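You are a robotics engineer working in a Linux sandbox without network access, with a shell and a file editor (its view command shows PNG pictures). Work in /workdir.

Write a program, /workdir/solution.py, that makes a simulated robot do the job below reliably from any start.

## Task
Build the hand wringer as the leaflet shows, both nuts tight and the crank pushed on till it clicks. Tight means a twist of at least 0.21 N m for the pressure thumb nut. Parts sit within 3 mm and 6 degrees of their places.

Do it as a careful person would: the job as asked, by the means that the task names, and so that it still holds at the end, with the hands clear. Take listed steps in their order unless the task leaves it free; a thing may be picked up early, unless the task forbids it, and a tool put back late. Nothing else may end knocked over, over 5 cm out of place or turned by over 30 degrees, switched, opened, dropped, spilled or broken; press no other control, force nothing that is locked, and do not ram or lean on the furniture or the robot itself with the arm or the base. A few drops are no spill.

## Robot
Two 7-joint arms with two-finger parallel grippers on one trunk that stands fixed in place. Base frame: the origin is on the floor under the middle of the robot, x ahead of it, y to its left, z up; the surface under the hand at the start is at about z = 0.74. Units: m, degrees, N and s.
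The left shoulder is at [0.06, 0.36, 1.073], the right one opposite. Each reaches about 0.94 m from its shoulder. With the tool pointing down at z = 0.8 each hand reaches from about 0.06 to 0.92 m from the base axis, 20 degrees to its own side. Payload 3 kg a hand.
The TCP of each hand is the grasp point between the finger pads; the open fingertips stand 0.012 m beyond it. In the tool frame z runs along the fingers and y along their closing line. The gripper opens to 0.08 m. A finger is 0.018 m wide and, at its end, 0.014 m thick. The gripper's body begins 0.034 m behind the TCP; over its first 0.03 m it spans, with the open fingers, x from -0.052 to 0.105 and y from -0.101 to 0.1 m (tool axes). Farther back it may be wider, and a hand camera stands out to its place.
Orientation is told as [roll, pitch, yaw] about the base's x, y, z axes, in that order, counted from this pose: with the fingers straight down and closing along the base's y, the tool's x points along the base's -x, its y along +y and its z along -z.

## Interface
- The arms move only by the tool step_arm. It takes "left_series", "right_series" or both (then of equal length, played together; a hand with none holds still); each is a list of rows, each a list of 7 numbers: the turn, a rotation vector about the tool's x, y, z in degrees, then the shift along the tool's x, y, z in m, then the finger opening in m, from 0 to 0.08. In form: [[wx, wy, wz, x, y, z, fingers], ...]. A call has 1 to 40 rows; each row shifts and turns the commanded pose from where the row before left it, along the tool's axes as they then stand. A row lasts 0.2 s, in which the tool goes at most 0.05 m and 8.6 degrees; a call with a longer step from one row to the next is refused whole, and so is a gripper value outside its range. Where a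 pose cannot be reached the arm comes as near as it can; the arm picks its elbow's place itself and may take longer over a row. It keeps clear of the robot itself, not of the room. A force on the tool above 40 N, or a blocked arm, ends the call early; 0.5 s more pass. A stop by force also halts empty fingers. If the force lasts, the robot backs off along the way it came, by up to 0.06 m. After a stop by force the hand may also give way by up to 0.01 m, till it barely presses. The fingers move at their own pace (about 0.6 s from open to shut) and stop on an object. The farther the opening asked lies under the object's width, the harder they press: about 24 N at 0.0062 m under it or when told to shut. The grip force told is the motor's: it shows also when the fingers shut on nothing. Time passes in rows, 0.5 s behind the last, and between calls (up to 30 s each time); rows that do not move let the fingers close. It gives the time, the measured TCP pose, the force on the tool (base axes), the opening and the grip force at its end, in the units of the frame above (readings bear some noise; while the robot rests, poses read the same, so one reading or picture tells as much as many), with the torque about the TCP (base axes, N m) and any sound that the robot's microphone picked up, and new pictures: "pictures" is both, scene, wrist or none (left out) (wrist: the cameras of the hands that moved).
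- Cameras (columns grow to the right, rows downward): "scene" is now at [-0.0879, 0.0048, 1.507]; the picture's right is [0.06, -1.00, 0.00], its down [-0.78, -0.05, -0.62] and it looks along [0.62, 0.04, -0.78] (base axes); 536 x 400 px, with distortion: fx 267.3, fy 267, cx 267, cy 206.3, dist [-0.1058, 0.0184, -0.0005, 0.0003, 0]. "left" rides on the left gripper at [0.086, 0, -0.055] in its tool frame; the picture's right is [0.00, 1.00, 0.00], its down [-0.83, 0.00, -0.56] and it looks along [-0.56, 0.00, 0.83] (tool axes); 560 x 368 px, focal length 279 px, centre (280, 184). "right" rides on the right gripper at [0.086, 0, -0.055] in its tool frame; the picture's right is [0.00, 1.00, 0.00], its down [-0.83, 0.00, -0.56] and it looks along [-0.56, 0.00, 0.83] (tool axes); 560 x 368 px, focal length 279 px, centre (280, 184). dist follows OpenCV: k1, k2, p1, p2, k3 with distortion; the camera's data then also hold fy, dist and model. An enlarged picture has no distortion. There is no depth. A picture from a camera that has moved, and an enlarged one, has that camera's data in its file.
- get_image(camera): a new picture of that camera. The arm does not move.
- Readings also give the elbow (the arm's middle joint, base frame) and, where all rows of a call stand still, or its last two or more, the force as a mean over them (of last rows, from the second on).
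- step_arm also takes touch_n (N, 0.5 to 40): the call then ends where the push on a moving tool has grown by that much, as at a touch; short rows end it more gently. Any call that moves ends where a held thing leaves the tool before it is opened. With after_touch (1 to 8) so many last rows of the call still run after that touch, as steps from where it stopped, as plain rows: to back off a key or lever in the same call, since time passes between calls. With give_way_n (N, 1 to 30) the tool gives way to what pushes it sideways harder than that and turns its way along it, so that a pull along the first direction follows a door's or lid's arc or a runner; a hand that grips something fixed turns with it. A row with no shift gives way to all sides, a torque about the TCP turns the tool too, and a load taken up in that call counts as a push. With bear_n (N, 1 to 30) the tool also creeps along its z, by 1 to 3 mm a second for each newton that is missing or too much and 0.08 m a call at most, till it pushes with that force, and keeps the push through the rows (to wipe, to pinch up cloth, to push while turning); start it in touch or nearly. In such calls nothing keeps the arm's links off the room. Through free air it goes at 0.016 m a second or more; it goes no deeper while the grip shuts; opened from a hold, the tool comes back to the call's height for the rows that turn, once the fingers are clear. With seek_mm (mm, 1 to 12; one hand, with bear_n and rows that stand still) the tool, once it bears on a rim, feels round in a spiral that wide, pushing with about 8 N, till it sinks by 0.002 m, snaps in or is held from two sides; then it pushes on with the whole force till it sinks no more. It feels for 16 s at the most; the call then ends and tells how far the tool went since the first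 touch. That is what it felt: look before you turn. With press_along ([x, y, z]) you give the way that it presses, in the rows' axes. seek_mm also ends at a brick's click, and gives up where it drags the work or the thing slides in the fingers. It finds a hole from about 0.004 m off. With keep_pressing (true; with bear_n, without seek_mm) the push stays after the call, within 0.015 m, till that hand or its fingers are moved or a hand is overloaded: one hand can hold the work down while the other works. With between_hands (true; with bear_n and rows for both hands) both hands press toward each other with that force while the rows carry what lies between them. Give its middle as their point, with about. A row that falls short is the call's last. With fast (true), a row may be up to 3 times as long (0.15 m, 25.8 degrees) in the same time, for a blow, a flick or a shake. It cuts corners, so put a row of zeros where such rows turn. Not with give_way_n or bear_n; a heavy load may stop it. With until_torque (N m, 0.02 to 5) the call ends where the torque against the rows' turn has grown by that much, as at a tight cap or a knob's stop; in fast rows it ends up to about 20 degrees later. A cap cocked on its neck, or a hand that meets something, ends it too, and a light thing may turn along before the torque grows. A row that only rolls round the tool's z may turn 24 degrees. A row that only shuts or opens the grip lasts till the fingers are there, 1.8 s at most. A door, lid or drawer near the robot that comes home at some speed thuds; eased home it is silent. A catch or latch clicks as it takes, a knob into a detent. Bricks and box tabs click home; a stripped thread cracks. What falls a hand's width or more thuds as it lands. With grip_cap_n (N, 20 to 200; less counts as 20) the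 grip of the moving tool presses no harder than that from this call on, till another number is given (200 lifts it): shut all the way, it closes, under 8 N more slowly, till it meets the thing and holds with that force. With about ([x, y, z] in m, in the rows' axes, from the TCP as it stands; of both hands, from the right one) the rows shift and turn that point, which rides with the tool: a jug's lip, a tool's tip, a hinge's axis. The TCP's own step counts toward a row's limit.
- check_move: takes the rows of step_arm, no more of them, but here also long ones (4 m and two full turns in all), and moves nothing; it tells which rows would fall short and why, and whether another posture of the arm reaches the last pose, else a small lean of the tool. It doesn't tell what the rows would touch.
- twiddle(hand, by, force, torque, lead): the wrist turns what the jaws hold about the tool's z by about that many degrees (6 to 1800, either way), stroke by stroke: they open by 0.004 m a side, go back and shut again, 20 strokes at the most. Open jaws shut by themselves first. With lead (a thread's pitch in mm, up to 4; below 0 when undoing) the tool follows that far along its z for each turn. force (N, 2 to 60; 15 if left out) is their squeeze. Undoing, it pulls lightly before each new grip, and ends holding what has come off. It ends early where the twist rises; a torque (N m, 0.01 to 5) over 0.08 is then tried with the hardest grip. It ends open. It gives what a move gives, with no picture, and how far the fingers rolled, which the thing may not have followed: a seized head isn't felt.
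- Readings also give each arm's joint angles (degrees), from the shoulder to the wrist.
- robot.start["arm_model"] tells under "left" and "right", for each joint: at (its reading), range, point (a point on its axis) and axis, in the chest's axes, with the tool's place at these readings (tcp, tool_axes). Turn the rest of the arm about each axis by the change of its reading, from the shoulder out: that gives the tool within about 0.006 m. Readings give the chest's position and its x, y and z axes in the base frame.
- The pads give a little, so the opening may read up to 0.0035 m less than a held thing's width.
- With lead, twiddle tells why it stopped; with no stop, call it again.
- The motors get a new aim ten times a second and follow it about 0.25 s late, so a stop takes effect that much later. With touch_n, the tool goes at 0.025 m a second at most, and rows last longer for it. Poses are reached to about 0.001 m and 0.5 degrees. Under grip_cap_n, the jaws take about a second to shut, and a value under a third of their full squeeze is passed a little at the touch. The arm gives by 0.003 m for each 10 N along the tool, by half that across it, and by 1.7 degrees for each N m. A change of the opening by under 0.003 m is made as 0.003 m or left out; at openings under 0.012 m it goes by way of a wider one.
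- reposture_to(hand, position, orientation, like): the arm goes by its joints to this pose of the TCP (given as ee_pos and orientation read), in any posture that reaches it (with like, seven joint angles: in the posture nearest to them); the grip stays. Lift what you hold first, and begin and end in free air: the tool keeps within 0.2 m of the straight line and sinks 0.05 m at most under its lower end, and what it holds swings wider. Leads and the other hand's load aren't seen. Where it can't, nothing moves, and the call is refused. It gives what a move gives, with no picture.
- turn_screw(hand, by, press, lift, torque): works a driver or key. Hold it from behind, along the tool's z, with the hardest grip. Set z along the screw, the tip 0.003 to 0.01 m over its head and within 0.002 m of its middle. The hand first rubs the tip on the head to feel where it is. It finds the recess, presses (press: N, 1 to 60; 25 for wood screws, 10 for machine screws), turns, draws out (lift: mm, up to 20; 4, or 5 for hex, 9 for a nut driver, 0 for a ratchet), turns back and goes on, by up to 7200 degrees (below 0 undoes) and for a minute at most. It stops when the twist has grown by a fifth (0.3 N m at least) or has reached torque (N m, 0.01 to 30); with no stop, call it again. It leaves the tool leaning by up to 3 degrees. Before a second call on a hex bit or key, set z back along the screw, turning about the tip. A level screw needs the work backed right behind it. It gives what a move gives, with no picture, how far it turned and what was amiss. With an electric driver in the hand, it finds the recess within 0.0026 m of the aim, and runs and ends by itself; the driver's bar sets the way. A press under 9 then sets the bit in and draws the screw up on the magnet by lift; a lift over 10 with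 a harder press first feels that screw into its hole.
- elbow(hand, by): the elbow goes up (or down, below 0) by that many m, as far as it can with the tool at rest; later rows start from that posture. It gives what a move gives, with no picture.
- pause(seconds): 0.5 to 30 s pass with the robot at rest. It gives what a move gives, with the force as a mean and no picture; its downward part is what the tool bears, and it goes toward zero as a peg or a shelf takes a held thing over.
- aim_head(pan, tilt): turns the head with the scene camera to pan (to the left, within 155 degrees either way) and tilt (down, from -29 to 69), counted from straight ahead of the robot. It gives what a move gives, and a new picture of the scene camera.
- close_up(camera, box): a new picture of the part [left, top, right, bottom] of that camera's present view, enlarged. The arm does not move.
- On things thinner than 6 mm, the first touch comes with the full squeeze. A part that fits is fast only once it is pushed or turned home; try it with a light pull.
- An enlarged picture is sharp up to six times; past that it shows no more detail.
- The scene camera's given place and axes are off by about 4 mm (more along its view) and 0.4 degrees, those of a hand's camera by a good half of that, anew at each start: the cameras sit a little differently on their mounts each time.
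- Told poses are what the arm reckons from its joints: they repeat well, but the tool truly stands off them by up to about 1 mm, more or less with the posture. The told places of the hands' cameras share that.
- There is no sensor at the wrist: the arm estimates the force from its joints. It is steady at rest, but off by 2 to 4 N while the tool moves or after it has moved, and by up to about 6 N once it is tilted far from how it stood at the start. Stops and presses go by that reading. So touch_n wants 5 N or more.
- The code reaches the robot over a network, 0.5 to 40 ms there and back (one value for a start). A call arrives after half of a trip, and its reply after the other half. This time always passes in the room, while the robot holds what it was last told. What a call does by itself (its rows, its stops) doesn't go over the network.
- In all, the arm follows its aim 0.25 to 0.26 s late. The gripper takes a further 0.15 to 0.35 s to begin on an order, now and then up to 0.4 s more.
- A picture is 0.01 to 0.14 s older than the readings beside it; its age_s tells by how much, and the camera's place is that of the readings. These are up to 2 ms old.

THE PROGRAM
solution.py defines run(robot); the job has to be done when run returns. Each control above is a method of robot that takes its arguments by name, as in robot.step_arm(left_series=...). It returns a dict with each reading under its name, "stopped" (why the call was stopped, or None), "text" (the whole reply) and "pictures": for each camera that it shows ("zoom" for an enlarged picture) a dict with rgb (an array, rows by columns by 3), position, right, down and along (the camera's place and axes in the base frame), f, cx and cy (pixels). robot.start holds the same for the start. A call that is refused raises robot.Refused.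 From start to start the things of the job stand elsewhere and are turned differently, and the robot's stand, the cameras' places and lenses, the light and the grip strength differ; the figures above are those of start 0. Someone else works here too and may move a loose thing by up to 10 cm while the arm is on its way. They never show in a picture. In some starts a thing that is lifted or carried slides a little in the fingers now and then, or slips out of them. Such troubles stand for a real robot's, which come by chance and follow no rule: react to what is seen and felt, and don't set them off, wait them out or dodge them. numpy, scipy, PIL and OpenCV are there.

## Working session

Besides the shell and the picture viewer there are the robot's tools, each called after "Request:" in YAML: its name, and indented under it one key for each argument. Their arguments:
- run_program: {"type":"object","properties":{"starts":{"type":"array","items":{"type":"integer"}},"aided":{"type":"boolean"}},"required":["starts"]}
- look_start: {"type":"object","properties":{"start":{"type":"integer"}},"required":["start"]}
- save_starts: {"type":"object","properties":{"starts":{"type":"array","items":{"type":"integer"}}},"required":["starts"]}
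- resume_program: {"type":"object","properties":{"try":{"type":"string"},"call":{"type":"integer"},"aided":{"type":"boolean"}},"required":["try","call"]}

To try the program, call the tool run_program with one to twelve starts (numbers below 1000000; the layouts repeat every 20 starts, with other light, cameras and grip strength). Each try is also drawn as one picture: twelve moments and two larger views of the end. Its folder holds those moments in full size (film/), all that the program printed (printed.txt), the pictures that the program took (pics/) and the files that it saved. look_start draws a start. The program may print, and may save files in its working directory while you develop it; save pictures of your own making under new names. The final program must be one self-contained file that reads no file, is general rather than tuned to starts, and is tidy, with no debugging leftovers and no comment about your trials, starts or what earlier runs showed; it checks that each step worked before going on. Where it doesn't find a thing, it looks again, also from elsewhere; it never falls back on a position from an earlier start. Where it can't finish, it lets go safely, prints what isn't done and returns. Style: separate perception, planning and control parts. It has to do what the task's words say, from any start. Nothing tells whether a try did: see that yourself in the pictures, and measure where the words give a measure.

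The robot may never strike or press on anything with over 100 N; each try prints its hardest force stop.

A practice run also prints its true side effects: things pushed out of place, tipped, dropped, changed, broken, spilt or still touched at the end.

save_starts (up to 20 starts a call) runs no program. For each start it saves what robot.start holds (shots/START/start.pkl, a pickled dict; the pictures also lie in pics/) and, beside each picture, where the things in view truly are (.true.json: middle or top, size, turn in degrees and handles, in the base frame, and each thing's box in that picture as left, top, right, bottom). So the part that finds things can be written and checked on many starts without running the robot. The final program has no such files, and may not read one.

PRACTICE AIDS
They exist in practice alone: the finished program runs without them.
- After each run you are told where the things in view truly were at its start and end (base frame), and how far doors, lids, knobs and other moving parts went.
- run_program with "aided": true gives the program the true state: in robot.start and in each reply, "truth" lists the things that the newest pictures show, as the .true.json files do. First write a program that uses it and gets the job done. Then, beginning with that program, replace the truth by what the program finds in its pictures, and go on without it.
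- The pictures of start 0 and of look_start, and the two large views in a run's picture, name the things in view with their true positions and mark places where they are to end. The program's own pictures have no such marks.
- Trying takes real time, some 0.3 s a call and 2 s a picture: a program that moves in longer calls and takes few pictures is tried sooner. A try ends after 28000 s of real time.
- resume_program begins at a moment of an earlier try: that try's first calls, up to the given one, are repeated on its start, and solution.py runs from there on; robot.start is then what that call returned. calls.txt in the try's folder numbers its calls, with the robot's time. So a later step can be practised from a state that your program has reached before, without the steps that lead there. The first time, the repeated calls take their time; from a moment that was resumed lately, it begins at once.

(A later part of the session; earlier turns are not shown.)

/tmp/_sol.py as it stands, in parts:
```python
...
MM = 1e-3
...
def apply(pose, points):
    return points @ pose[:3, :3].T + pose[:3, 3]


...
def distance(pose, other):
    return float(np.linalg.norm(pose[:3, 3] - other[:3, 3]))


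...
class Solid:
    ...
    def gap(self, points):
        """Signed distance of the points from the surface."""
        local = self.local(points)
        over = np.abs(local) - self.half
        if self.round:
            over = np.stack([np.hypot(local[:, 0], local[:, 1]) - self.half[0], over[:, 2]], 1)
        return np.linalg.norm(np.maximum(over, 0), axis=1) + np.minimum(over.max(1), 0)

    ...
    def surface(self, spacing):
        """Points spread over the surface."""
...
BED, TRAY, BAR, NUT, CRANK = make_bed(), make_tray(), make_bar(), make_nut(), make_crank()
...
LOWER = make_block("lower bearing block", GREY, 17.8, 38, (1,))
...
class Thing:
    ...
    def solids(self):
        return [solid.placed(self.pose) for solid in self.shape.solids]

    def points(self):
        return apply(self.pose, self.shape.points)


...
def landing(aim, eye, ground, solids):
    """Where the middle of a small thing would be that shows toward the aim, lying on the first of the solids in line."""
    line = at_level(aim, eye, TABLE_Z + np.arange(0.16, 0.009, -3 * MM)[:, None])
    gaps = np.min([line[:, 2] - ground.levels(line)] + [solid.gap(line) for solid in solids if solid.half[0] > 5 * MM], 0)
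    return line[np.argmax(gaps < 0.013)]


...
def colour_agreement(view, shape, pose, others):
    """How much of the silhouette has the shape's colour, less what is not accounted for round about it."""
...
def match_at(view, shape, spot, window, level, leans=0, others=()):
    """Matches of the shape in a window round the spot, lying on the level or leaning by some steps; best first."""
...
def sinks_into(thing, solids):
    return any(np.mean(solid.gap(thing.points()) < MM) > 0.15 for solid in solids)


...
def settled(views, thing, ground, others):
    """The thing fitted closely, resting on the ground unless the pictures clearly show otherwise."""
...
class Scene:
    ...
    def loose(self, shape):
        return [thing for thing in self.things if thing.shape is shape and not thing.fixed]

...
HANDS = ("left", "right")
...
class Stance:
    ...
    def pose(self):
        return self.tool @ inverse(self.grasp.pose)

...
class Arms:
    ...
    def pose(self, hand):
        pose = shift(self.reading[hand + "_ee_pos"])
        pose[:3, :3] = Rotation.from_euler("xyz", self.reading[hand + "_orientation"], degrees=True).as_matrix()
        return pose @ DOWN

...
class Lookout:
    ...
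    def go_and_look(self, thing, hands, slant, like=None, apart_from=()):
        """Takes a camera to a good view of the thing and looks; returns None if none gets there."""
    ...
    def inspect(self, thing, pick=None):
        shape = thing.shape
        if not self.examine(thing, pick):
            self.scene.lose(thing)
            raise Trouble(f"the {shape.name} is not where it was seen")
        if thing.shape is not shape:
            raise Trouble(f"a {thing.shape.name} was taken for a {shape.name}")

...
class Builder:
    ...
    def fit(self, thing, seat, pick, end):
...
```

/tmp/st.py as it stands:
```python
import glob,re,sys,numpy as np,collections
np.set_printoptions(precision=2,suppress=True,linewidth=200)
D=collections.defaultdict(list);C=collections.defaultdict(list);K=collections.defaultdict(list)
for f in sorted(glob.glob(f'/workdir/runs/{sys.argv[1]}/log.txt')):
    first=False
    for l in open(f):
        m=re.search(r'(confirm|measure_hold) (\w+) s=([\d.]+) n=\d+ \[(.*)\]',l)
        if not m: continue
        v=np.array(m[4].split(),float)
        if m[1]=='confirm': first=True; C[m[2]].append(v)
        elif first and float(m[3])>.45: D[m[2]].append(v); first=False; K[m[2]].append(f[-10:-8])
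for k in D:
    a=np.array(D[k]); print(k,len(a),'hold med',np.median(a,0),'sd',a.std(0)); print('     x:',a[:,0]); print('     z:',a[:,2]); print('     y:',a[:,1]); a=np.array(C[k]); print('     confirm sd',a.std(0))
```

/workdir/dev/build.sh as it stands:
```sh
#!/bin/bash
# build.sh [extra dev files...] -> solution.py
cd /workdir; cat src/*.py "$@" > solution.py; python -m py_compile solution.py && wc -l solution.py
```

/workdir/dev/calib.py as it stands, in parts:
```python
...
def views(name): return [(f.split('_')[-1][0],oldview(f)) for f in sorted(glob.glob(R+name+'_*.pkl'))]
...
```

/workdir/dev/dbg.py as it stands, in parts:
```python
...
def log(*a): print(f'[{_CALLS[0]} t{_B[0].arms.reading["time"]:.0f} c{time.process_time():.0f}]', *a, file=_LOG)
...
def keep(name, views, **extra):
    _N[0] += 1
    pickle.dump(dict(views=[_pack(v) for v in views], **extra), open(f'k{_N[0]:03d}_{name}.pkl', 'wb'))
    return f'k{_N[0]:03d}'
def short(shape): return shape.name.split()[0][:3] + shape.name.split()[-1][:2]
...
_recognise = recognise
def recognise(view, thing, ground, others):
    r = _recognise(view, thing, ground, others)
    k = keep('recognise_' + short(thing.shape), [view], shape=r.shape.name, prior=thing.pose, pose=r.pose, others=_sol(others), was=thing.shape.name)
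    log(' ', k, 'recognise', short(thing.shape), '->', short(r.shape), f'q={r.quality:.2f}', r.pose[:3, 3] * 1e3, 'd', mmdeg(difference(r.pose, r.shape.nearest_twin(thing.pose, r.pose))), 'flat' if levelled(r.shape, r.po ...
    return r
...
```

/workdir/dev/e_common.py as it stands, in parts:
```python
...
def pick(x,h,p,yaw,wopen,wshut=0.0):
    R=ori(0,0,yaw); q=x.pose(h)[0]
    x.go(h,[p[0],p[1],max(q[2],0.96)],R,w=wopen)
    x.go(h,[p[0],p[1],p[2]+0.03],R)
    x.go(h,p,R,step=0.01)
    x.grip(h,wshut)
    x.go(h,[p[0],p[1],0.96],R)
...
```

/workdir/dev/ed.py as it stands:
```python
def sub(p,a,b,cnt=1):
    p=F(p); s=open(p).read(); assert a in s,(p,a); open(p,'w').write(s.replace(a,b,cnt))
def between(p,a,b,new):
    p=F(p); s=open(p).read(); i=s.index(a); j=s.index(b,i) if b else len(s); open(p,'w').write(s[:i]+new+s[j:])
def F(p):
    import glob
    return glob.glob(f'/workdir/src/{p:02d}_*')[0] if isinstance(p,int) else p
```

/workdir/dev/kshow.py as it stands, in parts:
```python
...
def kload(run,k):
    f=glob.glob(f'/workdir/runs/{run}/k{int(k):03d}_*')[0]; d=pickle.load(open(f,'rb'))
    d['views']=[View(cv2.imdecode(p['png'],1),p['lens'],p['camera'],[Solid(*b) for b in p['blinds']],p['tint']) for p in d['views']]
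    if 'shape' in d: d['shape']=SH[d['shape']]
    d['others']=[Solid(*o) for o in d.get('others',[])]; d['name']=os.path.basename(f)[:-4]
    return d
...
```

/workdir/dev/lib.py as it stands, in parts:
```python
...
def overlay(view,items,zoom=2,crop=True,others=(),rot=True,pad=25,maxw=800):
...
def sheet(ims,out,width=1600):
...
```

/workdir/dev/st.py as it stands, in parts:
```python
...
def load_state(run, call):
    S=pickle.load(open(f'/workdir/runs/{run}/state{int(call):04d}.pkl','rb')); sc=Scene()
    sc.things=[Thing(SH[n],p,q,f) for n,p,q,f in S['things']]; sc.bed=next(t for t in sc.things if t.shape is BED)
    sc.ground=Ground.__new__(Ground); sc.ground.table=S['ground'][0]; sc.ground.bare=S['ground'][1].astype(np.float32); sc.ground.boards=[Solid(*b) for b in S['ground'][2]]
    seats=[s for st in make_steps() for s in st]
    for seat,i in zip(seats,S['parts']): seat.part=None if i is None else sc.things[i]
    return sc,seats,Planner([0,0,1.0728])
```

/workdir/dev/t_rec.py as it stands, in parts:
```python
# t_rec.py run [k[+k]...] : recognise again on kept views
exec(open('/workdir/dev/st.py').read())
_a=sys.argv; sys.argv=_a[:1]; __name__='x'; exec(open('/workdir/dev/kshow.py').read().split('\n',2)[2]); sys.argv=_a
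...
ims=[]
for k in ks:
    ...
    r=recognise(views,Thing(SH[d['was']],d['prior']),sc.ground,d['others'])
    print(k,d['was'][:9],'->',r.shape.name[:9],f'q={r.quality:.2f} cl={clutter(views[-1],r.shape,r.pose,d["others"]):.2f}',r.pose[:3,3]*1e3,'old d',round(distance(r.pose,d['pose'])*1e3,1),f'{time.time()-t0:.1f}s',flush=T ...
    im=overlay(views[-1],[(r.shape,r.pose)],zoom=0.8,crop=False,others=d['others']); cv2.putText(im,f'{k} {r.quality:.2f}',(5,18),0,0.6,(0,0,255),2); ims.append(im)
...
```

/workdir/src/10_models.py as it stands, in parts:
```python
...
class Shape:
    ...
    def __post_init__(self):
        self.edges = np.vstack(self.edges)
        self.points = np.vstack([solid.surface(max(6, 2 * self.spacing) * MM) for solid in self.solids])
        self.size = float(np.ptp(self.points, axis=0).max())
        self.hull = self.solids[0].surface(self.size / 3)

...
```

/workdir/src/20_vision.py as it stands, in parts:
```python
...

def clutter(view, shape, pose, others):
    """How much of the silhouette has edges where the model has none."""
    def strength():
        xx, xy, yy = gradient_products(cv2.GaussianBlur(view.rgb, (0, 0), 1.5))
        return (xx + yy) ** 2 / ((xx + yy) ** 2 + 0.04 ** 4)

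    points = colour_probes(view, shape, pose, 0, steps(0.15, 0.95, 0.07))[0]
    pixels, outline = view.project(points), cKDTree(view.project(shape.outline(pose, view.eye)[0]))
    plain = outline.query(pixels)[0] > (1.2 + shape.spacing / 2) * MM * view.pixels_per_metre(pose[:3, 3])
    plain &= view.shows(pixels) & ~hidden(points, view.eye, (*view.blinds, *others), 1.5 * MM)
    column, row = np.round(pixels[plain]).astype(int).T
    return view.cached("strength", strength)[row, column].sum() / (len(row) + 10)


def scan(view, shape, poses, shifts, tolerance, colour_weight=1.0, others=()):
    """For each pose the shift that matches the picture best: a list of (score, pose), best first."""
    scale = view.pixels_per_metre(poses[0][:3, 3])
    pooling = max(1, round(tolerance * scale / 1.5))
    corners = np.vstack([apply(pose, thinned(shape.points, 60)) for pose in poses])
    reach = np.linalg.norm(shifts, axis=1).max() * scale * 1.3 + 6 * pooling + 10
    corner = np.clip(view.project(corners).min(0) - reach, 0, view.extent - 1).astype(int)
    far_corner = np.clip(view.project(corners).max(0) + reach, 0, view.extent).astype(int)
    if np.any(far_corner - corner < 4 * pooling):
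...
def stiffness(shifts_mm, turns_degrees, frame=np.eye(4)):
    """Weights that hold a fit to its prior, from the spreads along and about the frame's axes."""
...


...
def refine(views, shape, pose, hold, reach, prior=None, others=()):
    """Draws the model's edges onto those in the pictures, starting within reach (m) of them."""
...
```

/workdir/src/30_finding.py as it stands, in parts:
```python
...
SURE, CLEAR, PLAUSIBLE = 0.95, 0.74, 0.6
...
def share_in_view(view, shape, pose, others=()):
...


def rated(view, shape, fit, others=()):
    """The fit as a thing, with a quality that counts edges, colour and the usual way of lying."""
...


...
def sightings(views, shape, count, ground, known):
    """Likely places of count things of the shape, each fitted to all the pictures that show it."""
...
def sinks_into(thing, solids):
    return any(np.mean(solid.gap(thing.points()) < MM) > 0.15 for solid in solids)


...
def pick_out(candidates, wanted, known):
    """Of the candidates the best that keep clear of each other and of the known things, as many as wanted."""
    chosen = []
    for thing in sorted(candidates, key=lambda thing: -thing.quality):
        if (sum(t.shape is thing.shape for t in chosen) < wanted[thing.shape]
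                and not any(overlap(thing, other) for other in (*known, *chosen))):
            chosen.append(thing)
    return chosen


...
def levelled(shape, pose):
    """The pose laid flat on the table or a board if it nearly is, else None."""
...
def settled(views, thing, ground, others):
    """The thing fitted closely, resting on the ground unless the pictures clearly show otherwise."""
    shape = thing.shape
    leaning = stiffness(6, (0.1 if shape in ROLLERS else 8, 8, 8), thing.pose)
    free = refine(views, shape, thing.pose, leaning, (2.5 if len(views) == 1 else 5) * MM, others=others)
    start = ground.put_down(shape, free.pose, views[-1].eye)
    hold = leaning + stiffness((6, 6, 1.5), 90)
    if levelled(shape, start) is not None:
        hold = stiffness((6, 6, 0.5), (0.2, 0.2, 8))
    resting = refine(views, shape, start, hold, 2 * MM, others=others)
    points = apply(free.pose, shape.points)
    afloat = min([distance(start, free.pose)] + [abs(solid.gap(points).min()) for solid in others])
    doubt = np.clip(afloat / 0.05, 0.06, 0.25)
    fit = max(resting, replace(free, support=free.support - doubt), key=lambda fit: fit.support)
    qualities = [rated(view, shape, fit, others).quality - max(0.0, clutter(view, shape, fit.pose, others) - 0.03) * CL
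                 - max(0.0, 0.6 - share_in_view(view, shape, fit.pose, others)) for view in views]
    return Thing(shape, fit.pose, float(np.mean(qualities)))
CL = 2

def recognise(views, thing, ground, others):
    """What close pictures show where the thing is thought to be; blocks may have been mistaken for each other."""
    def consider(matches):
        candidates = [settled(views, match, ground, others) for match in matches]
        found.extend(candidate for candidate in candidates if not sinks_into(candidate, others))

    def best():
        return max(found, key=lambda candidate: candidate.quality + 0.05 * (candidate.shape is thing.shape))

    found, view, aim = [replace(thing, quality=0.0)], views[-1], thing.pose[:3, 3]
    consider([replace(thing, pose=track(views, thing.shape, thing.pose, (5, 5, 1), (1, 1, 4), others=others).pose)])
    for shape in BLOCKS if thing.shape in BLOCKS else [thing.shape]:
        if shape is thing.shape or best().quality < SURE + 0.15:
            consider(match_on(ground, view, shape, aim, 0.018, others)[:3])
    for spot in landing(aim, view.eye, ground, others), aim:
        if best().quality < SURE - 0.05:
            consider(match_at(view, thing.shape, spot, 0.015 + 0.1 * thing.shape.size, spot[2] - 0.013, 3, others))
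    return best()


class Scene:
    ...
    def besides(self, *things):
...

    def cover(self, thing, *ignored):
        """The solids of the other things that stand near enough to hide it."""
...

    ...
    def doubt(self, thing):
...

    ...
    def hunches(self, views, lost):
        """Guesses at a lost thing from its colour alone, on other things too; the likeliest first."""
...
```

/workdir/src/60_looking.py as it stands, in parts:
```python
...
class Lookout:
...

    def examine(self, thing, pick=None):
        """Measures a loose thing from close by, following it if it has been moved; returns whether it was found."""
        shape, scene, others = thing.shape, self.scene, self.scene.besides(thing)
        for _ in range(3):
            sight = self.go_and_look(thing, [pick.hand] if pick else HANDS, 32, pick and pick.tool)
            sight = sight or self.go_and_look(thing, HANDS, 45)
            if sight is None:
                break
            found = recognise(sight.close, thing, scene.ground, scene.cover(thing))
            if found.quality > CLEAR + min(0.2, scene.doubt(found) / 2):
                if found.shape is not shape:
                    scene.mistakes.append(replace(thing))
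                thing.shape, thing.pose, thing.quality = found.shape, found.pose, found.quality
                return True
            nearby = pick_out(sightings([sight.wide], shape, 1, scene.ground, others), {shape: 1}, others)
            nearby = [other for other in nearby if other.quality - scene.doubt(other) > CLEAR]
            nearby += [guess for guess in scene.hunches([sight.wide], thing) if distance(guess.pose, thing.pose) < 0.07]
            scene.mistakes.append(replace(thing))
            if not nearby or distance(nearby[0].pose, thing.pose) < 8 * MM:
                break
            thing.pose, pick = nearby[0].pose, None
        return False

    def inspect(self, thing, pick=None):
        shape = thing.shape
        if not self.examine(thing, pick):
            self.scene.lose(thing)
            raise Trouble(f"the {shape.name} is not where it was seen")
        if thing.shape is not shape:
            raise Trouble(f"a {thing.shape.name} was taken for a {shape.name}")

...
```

```bash
cd /workdir; sed -i 's/^CL = 2$/CL = 0\n/' src/30_finding.py; cat dev/st.py dev/kshow.py | head -80; BAR=1 timeout 500 python dev/t_rec.py 023_start66 35 36 37 35+36 36+37 50 68 70 33 63
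```

```text
exec(open('/workdir/dev/lib.py').read())
SH={s.name:s for s in list(KIT)+[LEAFLET]}
def load_state(run, call):
    S=pickle.load(open(f'/workdir/runs/{run}/state{int(call):04d}.pkl','rb')); sc=Scene()
    sc.things=[Thing(SH[n],p,q,f) for n,p,q,f in S['things']]; sc.bed=next(t for t in sc.things if t.shape is BED)
    sc.ground=Ground.__new__(Ground); sc.ground.table=S['ground'][0]; sc.ground.bare=S['ground'][1].astype(np.float32); sc.ground.boards=[Solid(*b) for b in S['ground'][2]]
    seats=[s for st in make_steps() for s in st]
    for seat,i in zip(seats,S['parts']): seat.part=None if i is None else sc.things[i]
    return sc,seats,Planner([0,0,1.0728])
# kshow.py run_dir k1 k2 ... -> /tmp/k.png ; overlays of the kept fits
exec(open('/workdir/dev/lib.py').read())
SH={s.name:s for s in list(KIT)+[LEAFLET]}
def kload(run,k):
    f=glob.glob(f'/workdir/runs/{run}/k{int(k):03d}_*')[0]; d=pickle.load(open(f,'rb'))
    d['views']=[View(cv2.imdecode(p['png'],1),p['lens'],p['camera'],[Solid(*b) for b in p['blinds']],p['tint']) for p in d['views']]
    if 'shape' in d: d['shape']=SH[d['shape']]
    d['others']=[Solid(*o) for o in d.get('others',[])]; d['name']=os.path.basename(f)[:-4]
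    return d
if __name__=='__main__':
    ims=[]
    for a in sys.argv[2:]:
        k=a.rstrip('wpn'); d=kload(sys.argv[1],k); v=d['views'][-1 if 'w' in a else 0]
        im=overlay(v,[] if 'n' in a else [(d['shape'],d['prior' if 'p' in a else 'pose'])],zoom=1.4,crop=False,others=d['others'])
        cv2.putText(im,d['name']+a[len(k):],(5,18),0,0.6,(0,0,255),2); ims.append(im)
    sheet(ims,'/tmp/k.png')
35 lower bea -> lower bea q=0.96 cl=0.55 [689.22 235.6  781.85] old d 4.7 9.4s
36 lower bea -> lower bea q=0.86 cl=0.49 [691.31 230.04 782.13] old d 9.6 19.1s
37 lower bea -> lower bea q=0.76 cl=0.55 [693.07 229.22 780.79] old d 10.9 14.9s
35+36 lower bea -> lower bea q=0.70 cl=0.50 [693.17 231.84 783.27] old d 10.2 18.5s
36+37 lower bea -> lower bea q=0.74 cl=0.52 [693.55 231.76 778.82] old d 9.6 19.4s
50 lower bea -> lower bea q=0.59 cl=0.05 [ 742.15 -180.21  765.83] old d 0.8 18.8s
68 lower bea -> lower bea q=0.97 cl=0.53 [700.43 231.01 782.05] old d 16.3 8.0s
70 lower bea -> lower bea q=0.88 cl=0.50 [687.73 231.59 783.11] old d 7.0 16.9s
33 lower bea -> lower bea q=0.47 cl=0.31 [ 638.79 -715.86  774.14] old d 7.2 12.0s
63 lower bea -> lower bea q=0.64 cl=0.46 [ 682.44 -665.94  766.71] old d 8.7 12.4s
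```

View /tmp/k.png

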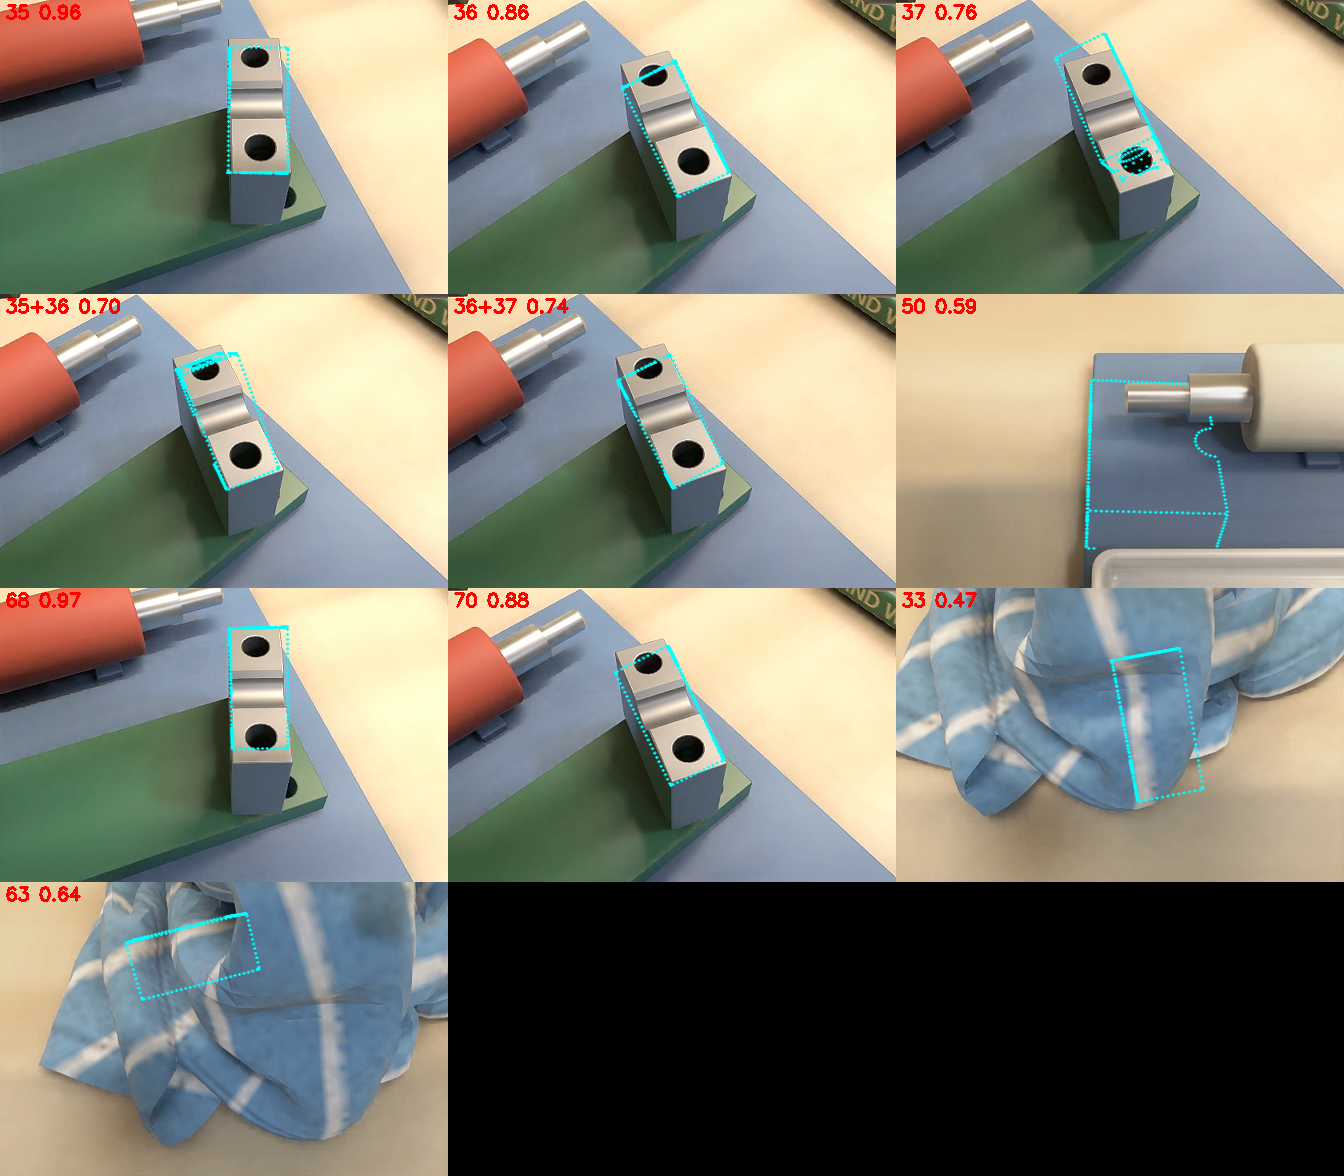

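```bash
cd /workdir; cat > /tmp/t1.py <<'E'
exec(open('/workdir/dev/st.py').read())
_a=sys.argv; sys.argv=_a[:1]; __name__='x'; exec(open('/workdir/dev/kshow.py').read().split('\n',2)[2]); sys.argv=_a
run='023_start66'; sc,_,_=load_state(run,sorted(glob.glob(f'/workdir/runs/{run}/state*'))[0][-8:-4])
bar=sc.loose(BAR)[0]; print(bar.pose)
ims=[]
for k in (35,36,37,68,70):
    d=kload(run,k); v=d['views'][0]; others=d['others']+bar.solids()
    print(k,'prior',d['prior'][:3,3]*1e3, 'old', d['pose'][:3,3]*1e3, d['pose'][2,:3], len(d['others']))
    m=match_at(v,LOWER,np.array([.685,.237,.78]),0.015,0.761,0,others)
    for t in m[:2]:
        s=settled([v],t,sc.ground,others)
        f=refine([v],LOWER,s.pose,stiffness(1,1),1e-3,others=others)
        print('  flat match',round(t.quality,2),t.pose[:3,3]*1e3,'settled',round(s.quality,2),s.pose[:3,3]*1e3,'support',round(f.support,2),f.count,'col',round(colour_agreement(v,LOWER,s.pose,others),2),'cl',round(clutter(v,LOWER,s.pose,others),2),sinks_into(s,others))
    s=settled([v],m[0],sc.ground,others)
    ims.append(overlay(v,[(LOWER,s.pose),(BAR,bar.pose)],zoom=1,crop=False,others=()))
    print('  landing',landing(d['prior'][:3,3],v.eye,sc.ground,others)*1e3)
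sheet(ims,'/tmp/k.png')
E
timeout 500 python /tmp/t1.py
```

```text
[[ 0.   -1.    0.    0.68]
 [ 1.    0.    0.    0.33]
 [-0.    0.    1.    0.75]
 [ 0.    0.    0.    1.  ]]
35 prior [690.54 247.06 768.  ] old [685.5  236.48 779.18] [-0.02  0.   -1.  ] 12
  flat match 1.06 [685.41 236.84 779.47] settled 1.0 [685.81 236.47 778.89] support 0.82 236 col 0.67 cl 0.35 True
  flat match 0.98 [685.49 236.68 779.3 ] settled 0.91 [685.81 236.29 778.8 ] support 0.79 234 col 0.59 cl 0.33 True
  landing [688.78 247.68 771.  ]
36 prior [692.07 233.33 768.  ] old [685.33 237.1  779.39] [ 0.01 -0.    1.  ] 12
  flat match 1.01 [685.35 237.06 779.41] settled 0.95 [685.47 236.97 779.24] support 0.84 234 col 0.47 cl 0.3 True
  flat match 0.92 [685.23 237.19 779.59] settled 0.86 [685.23 237.19 779.58] support 0.78 238 col 0.46 cl 0.36 True
  landing [690.6  234.54 771.  ]
37 prior [690.7  232.62 768.  ] old [685.58 237.07 779.45] [ 0.01 -0.    1.  ] 12
  flat match 1.02 [685.62 237.01 779.46] settled 0.97 [685.74 236.92 779.29] support 0.84 233 col 0.53 cl 0.3 True
  flat match 0.94 [685.58 237.05 779.53] settled 0.88 [685.61 237.03 779.48] support 0.78 234 col 0.53 cl 0.35 True
  landing [689.24 233.81 771.  ]
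68 prior [690.92 247.19 768.  ] old [685.27 236.49 779.34] [-0.01 -0.    1.  ] 12
  flat match 1.05 [685.15 236.61 779.5 ] settled 1.0 [685.23 236.55 779.42] support 0.82 238 col 0.66 cl 0.34 True
  flat match 0.98 [685.2  236.57 779.43] settled 0.91 [685.6  236.26 778.88] support 0.79 235 col 0.58 cl 0.34 True
  landing [689.14 247.8  771.  ]
70 prior [690.59 232.22 768.  ] old [685.22 237.07 779.61] [ 0.01 -0.    1.  ] 12
  flat match 1.02 [685.23 237.04 779.63] settled 0.96 [685.28 237.   779.56] support 0.84 236 col 0.52 cl 0.3 True
  flat match 0.94 [685.15 237.12 779.76] settled 0.88 [685.16 237.11 779.73] support 0.78 238 col 0.52 cl 0.35 True
  landing [689.12 233.43 771.  ]
```

View /tmp/k.png

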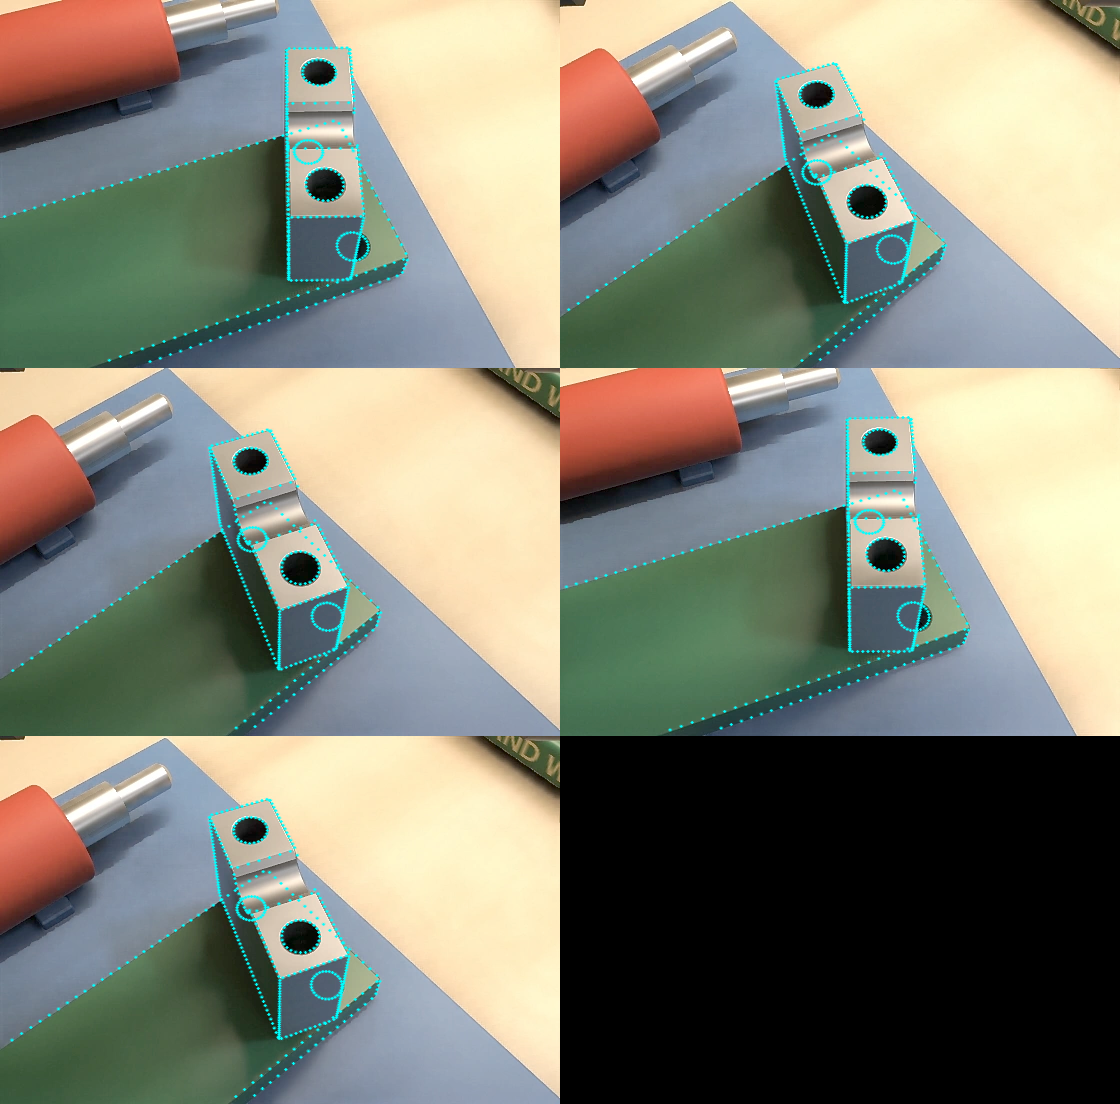

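```bash
cd /workdir; cat > /tmp/e1.py <<'E'
exec(open('dev/ed.py').read())
between(20,'def clutter(','def scan(','')
sub(30,'CL = 0\n\n','\n')
sub(30,'''    qualities = [rated(view, shape, fit, others).quality - max(0.0, clutter(view, shape, fit.pose, others) - 0.03) * CL
                 - max(0.0, 0.6 - share_in_view(view, shape, fit.pose, others)) for view in views]
''','''    qualities = [rated(view, shape, fit, others).quality - max(0.0, 0.6 - share_in_view(view, shape, fit.pose, others))
                 for view in views]
''')
sub(30,'''    return any(np.mean(solid.gap(thing.points()) < MM) > 0.15 for solid in solids)
''','''    return any(np.mean(solid.gap(apply(thing.pose, thing.shape.core)) < 0) > 0.15 for solid in solids)
''')
sub(10,'''        self.points = np.vstack([solid.surface(max(6, 2 * self.spacing) * MM) for solid in self.solids])
''','''        surfaces = [solid.surface(max(6, 2 * self.spacing) * MM) for solid in self.solids]
        self.points = np.vstack(surfaces)
        self.core = np.vstack([0.75 * points + 0.25 * points.mean(0) for points in surfaces])
''')
between(60,'    def examine(','    def inspect(','''    def look_closely(self, thing, pick):
        """What shows where the thing is thought to be, and the last sight; doubt calls for a second view."""
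        sights, found = [], replace(thing, quality=0.0)
        for slant in (32, 45, 30):
            hands, visited = [pick.hand] if pick and slant == 32 else HANDS, [sight.tool for sight in sights]
            sight = self.go_and_look(thing, hands, slant, pick and pick.tool, visited)
            if sight:
                sights.append(sight)
                found = recognise([sight.close for sight in sights], found if found.quality > CLEAR else thing,
                                  self.scene.ground, self.scene.cover(thing))
                plain = found.quality > SURE - 0.05 and levelled(found.shape, found.pose) is not None
                if plain or found.quality < PLAUSIBLE or len(sights) > 1:
                    break
        return found, sights[-1] if sights else None

    def examine(self, thing, pick=None):
        """Measures a loose thing from close by, following it if it has been moved; returns whether it was found."""
        shape, scene, others = thing.shape, self.scene, self.scene.besides(thing)
        for _ in range(3):
            found, sight = self.look_closely(thing, pick)
            if sight is None:
                break
            if found.quality > CLEAR + min(0.2, scene.doubt(found) / 2):
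                if found.shape is not shape:
                    scene.mistakes.append(replace(thing))
                thing.shape, thing.pose, thing.quality = found.shape, found.pose, found.quality
                return True
            nearby = pick_out(sightings([sight.wide], shape, 1, scene.ground, others), {shape: 1}, others)
            nearby = [other for other in nearby if other.quality - scene.doubt(other) > CLEAR]
            nearby += [guess for guess in scene.hunches([sight.wide], thing) if distance(guess.pose, thing.pose) < 0.07]
            scene.mistakes.append(replace(thing))
            if not nearby or distance(nearby[0].pose, thing.pose) < 8 * MM:
                break
            thing.pose, pick = nearby[0].pose, None
        return False

''')
sub('dev/dbg.py','''def recognise(view, thing, ground, others):
    r = _recognise(view, thing, ground, others)
    k = keep('recognise_' + short(thing.shape), [view],''','''def recognise(views, thing, ground, others):
    r = _recognise(views, thing, ground, others)
    k = keep('recognise_' + short(thing.shape), views,''')
sub('dev/dbg.py',"log(' ', k, 'recognise', short(thing.shape)","log(' ', k, 'recognise', len(views), short(thing.shape)")
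sub('dev/t_rec.py',''' cl={clutter(views[-1],r.shape,r.pose,d["others"]):.2f}''','')
E
python /tmp/e1.py; grep -n "def settled" -B3 -A24 src/30_finding.py | tail -14; BAR=1 timeout 550 python dev/t_rec.py 023_start66 35 36 37 35+36 36+37 50 68 70 33 63
```

```text
234-    afloat = min([distance(start, free.pose)] + [abs(solid.gap(points).min()) for solid in others])
235-    doubt = np.clip(afloat / 0.05, 0.06, 0.25)
236-    fit = max(resting, replace(free, support=free.support - doubt), key=lambda fit: fit.support)
237-    qualities = [rated(view, shape, fit, others).quality - max(0.0, 0.6 - share_in_view(view, shape, fit.pose, others))
238-                 for view in views]
239-    return Thing(shape, fit.pose, float(np.mean(qualities)))
240-
241-
242-def recognise(views, thing, ground, others):
243-    """What close pictures show where the thing is thought to be; blocks may have been mistaken for each other."""
244-    def consider(matches):
245-        candidates = [settled(views, match, ground, others) for match in matches]
246-        found.extend(candidate for candidate in candidates if not sinks_into(candidate, others))
247-
35 lower bea -> lower bea q=0.92 [685.81 236.72 774.09] old d 5.1 1.6s
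36 lower bea -> lower bea q=0.95 [685.5  236.94 779.19] old d 0.3 1.6s
37 lower bea -> lower bea q=0.96 [685.8  236.87 779.21] old d 0.4 1.7s
35+36 lower bea -> lower bea q=0.97 [685.45 236.98 779.32] old d 0.2 2.5s
36+37 lower bea -> lower bea q=0.94 [685.48 237.04 779.41] old d 0.1 2.3s
50 lower bea -> lower bea q=0.59 [ 742.15 -180.21  765.83] old d 0.8 18.5s
68 lower bea -> lower bea q=0.91 [685.84 236.12 778.58] old d 1.0 1.4s
70 lower bea -> lower bea q=0.96 [685.3  236.99 779.54] old d 0.1 1.5s
33 lower bea -> lower bea q=0.47 [ 638.79 -715.86  774.14] old d 7.2 10.4s
63 lower bea -> lower bea q=0.64 [ 682.44 -665.94  766.71] old d 8.7 12.0s
```

```bash
cd /workdir; cat > /tmp/e1.py <<'E'
exec(open('dev/ed.py').read())
sub(30,'''    """Of the candidates the best that keep clear of each other and of the known things, as many as wanted."""
    chosen = []
    for thing in sorted(candidates, key=lambda thing: -thing.quality):
''','''    """Of the candidates the best, long parts first, that keep clear of each other and of the known things."""
    chosen = []
    for thing in sorted(candidates, key=lambda thing: -thing.quality - 0.15 * (thing.shape.size > 0.1)):
''')
E
python /tmp/e1.py; cat dev/ev_survey.py; timeout 300 python dev/t_rec.py 023_start57 31 33 48 61 32;  timeout 250 python dev/t_rec.py 023_start58
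```

```text
exec(open('/workdir/dev/lib.py').read())
from multiprocessing import Pool
def job(d):
    s=int(d.split('start')[-1]); t0=time.time()
    vs=[loadview(f) for f in sorted(glob.glob(d+'/v*_sv.pkl'))[:4]]
    g=Ground(vs); L=find_leaflet(vs[2:])
    c=take_stock(vs,KIT,g,[L]); ch=pick_out([t for t in c if t.quality>PLAUSIBLE],KIT,[L]); T=truth_of(s)
    o=f'{s} t={time.time()-t0:.0f} L={L.quality:.2f} b={len(g.boards)} '
    for sh in KIT:
        err=lambda t:min(np.linalg.norm(centre_of(t)-u['centre']) for u in T if NAMES[u['name']] is sh)*1e3
        q=[f'{t.quality:.2f}'+(f'!{err(t):.0f}' if err(t)>7 else '') for t in ch if t.shape is sh]
        false=max([t.quality for t in c if t.shape is sh and err(t)>20],default=0)
        o+=f" {sh.name.split()[0][:3]}{sh.name.split()[-1][:2]}:"+','.join(q+['MISS']*(KIT[sh]-len(q)))+(f'(f{false:.2f})' if false>.7 else '')
    pickle.dump(dict(things=[(t.shape.name,t.pose,t.quality) for t in ch+[L]],boards=[(b.pose,b.half) for b in g.boards],table=g.table,wood=g.bare),open(f'/tmp/scene{s%20}.pkl','wb'))
    sheet([overlay(v,[(t.shape,t.pose) for t in ch+[L]],.7,crop=False) for v in vs],f'/tmp/sv{s}.png')
    ims=[]
    for t in c:
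        e=min(np.linalg.norm(centre_of(t)-u['centre']) for u in T if NAMES[u['name']] is t.shape)*1e3
        if e>7 and (t in ch or t.quality>.8):
            for v in [v for v in vs if share_in_view(v,t.shape,t.pose)>.6][:2]:
                im=overlay(v,[(t.shape,t.pose)],1.6,maxw=250); cv2.putText(im,f'{s} {t.shape.name[:5]} {t.quality:.2f}',(2,12),0,.45,(0,255,255),1); ims.append(im)
    return o,ims
if __name__=='__main__':
    with Pool(2) as p:
        ims=[]
        for o,i in p.map(job,[d for a in sys.argv[1:] for d in sorted(glob.glob('/workdir/runs/'+a))]): print(o); ims+=i
        if ims: sheet(ims,'/tmp/a.png')
31 lower bea -> lower bea q=0.92 [639.19 -83.28 754.84] old d 140.2 7.4s
33 lower bea -> lower bea q=0.89 [ 373.42 -297.93  762.59] old d 0.0 14.6s
48 lower bea -> lower bea q=0.93 [662.35   2.64 816.44] old d 0.0 1.2s
61 lower bea -> lower bea q=0.92 [704.85  -1.34 767.57] old d 65.3 7.3s
32 lower bea -> lower bea q=0.61 [ 654.01 -143.98  760.94] old d 25.5 16.6s
014 lower bea -> lower bea q=0.96 [ 458.15 -238.27  768.28] old d 0.0 4.0s
023 lower bea -> lower bea q=1.00 [533.14 469.07 766.26] old d 0.0 3.2s
032 drip tray -> drip tray q=1.23 [ 628.37 -238.02  757.21] old d 0.0 0.5s
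041 cream dri -> cream dri q=1.08 [ 705.51 -289.88  767.55] old d 0.0 0.8s
050 middle be -> middle be q=1.13 [589.03 279.13 767.13] old d 0.1 0.5s
059 middle be -> middle be q=1.14 [ 540.79 -251.69  767.15] old d 0.1 0.5s
068 red top r -> red top r q=1.05 [730.13 367.88 767.14] old d 0.0 0.7s
077 top beari -> top beari q=1.16 [563.75 353.9  757.56] old d 0.1 0.4s
086 top beari -> top beari q=1.15 [ 555.43 -310.79  757.77] old d 0.1 0.5s
095 rubber bu -> rubber bu q=1.13 [ 556.6  -386.31  754.91] old d 0.0 0.5s
104 rubber bu -> rubber bu q=1.17 [510.88 249.87 754.78] old d 0.1 0.7s
113 top bar -> top bar q=1.14 [652.3  352.01 754.71] old d 0.1 0.8s
124 thumb nut -> thumb nut q=1.03 [440.35  76.89 747.08] old d 0.0 0.6s
131 thumb nut -> thumb nut q=1.10 [ 438.81 -149.83  750.3 ] old d 0.0 1.2s
158 crank -> crank q=1.06 [ 641.27 -394.87  759.75] old d 0.1 0.5s
```

```bash
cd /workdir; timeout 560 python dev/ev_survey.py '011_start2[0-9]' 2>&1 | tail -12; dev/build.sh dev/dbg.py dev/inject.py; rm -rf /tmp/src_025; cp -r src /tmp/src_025
```

```text
20 t=26 L=0.75 b=3  bedbe:1.13 topba:1.22 redro:1.09 thunu:0.91,0.90 cracr:1.11 topbl:1.24,1.22 rubbu:1.27,1.17 dritr:1.22 crero:1.05 midbl:1.21,1.20 lowbl:0.99,0.84
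21 t=22 L=0.95 b=3  bedbe:1.10 topba:1.20 redro:1.03 thunu:1.18,1.16 cracr:1.06 topbl:1.21,1.07 rubbu:1.22,1.21 dritr:1.18 crero:0.98 midbl:1.17,1.10 lowbl:1.08,1.04(f0.73)
22 t=24 L=1.04 b=3  bedbe:1.12 topba:1.24 redro:1.05 thunu:1.20,1.17 cracr:1.12 topbl:1.21,1.20 rubbu:1.26,1.23 dritr:1.27 crero:1.04 midbl:1.23,1.12 lowbl:1.10,1.04
23 t=19 L=0.73 b=3  bedbe:1.06 topba:1.19 redro:1.06 thunu:1.20,1.16 cracr:1.05 topbl:1.23,1.22 rubbu:1.25,1.06(f0.91) dritr:1.19 crero:1.03 midbl:1.23,1.22(f0.72) lowbl:1.12,1.03
24 t=22 L=0.70 b=3  bedbe:0.95 topba:1.20 redro:1.05 thunu:1.18,1.16 cracr:1.09 topbl:1.24,1.18 rubbu:1.24,1.06(f1.01) dritr:1.17 crero:1.04 midbl:1.21,1.17 lowbl:0.97,0.92
25 t=26 L=0.85 b=3  bedbe:1.06 topba:1.21 redro:1.00 thunu:1.08,1.04 cracr:0.99 topbl:1.21,1.17 rubbu:1.21,1.16 dritr:1.03 crero:0.96 midbl:1.15,0.98(f0.71) lowbl:1.18,1.01!8
26 t=32 L=0.87 b=3  bedbe:0.94 topba:1.22 redro:0.97 thunu:1.22,1.09 cracr:1.14 topbl:1.19,1.16 rubbu:1.22,1.02(f1.01) dritr:1.25 crero:1.09 midbl:1.19,1.09 lowbl:1.09,1.01!12(f0.78)
27 t=15 L=0.92 b=2  bedbe:1.11 topba:1.21 redro:1.08 thunu:1.17,1.17 cracr:1.13 topbl:1.23,1.14 rubbu:1.22,1.19 dritr:1.20 crero:1.09 midbl:1.13,1.10 lowbl:1.26,1.10(f0.80)
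28 t=17 L=0.71 b=2  bedbe:1.06 topba:1.19 redro:1.00 thunu:1.18,MISS cracr:1.13 topbl:1.19,1.12 rubbu:1.25,1.12 dritr:1.22 crero:1.12 midbl:1.16,1.15 lowbl:1.01,0.92
29 t=17 L=0.83 b=3  bedbe:1.09 topba:1.18 redro:1.00 thunu:1.20,0.95 cracr:1.02 topbl:1.22,1.16 rubbu:1.21,1.15 dritr:1.16 crero:0.94 midbl:1.24,1.17 lowbl:1.17!9,1.10
2598 solution.py
```

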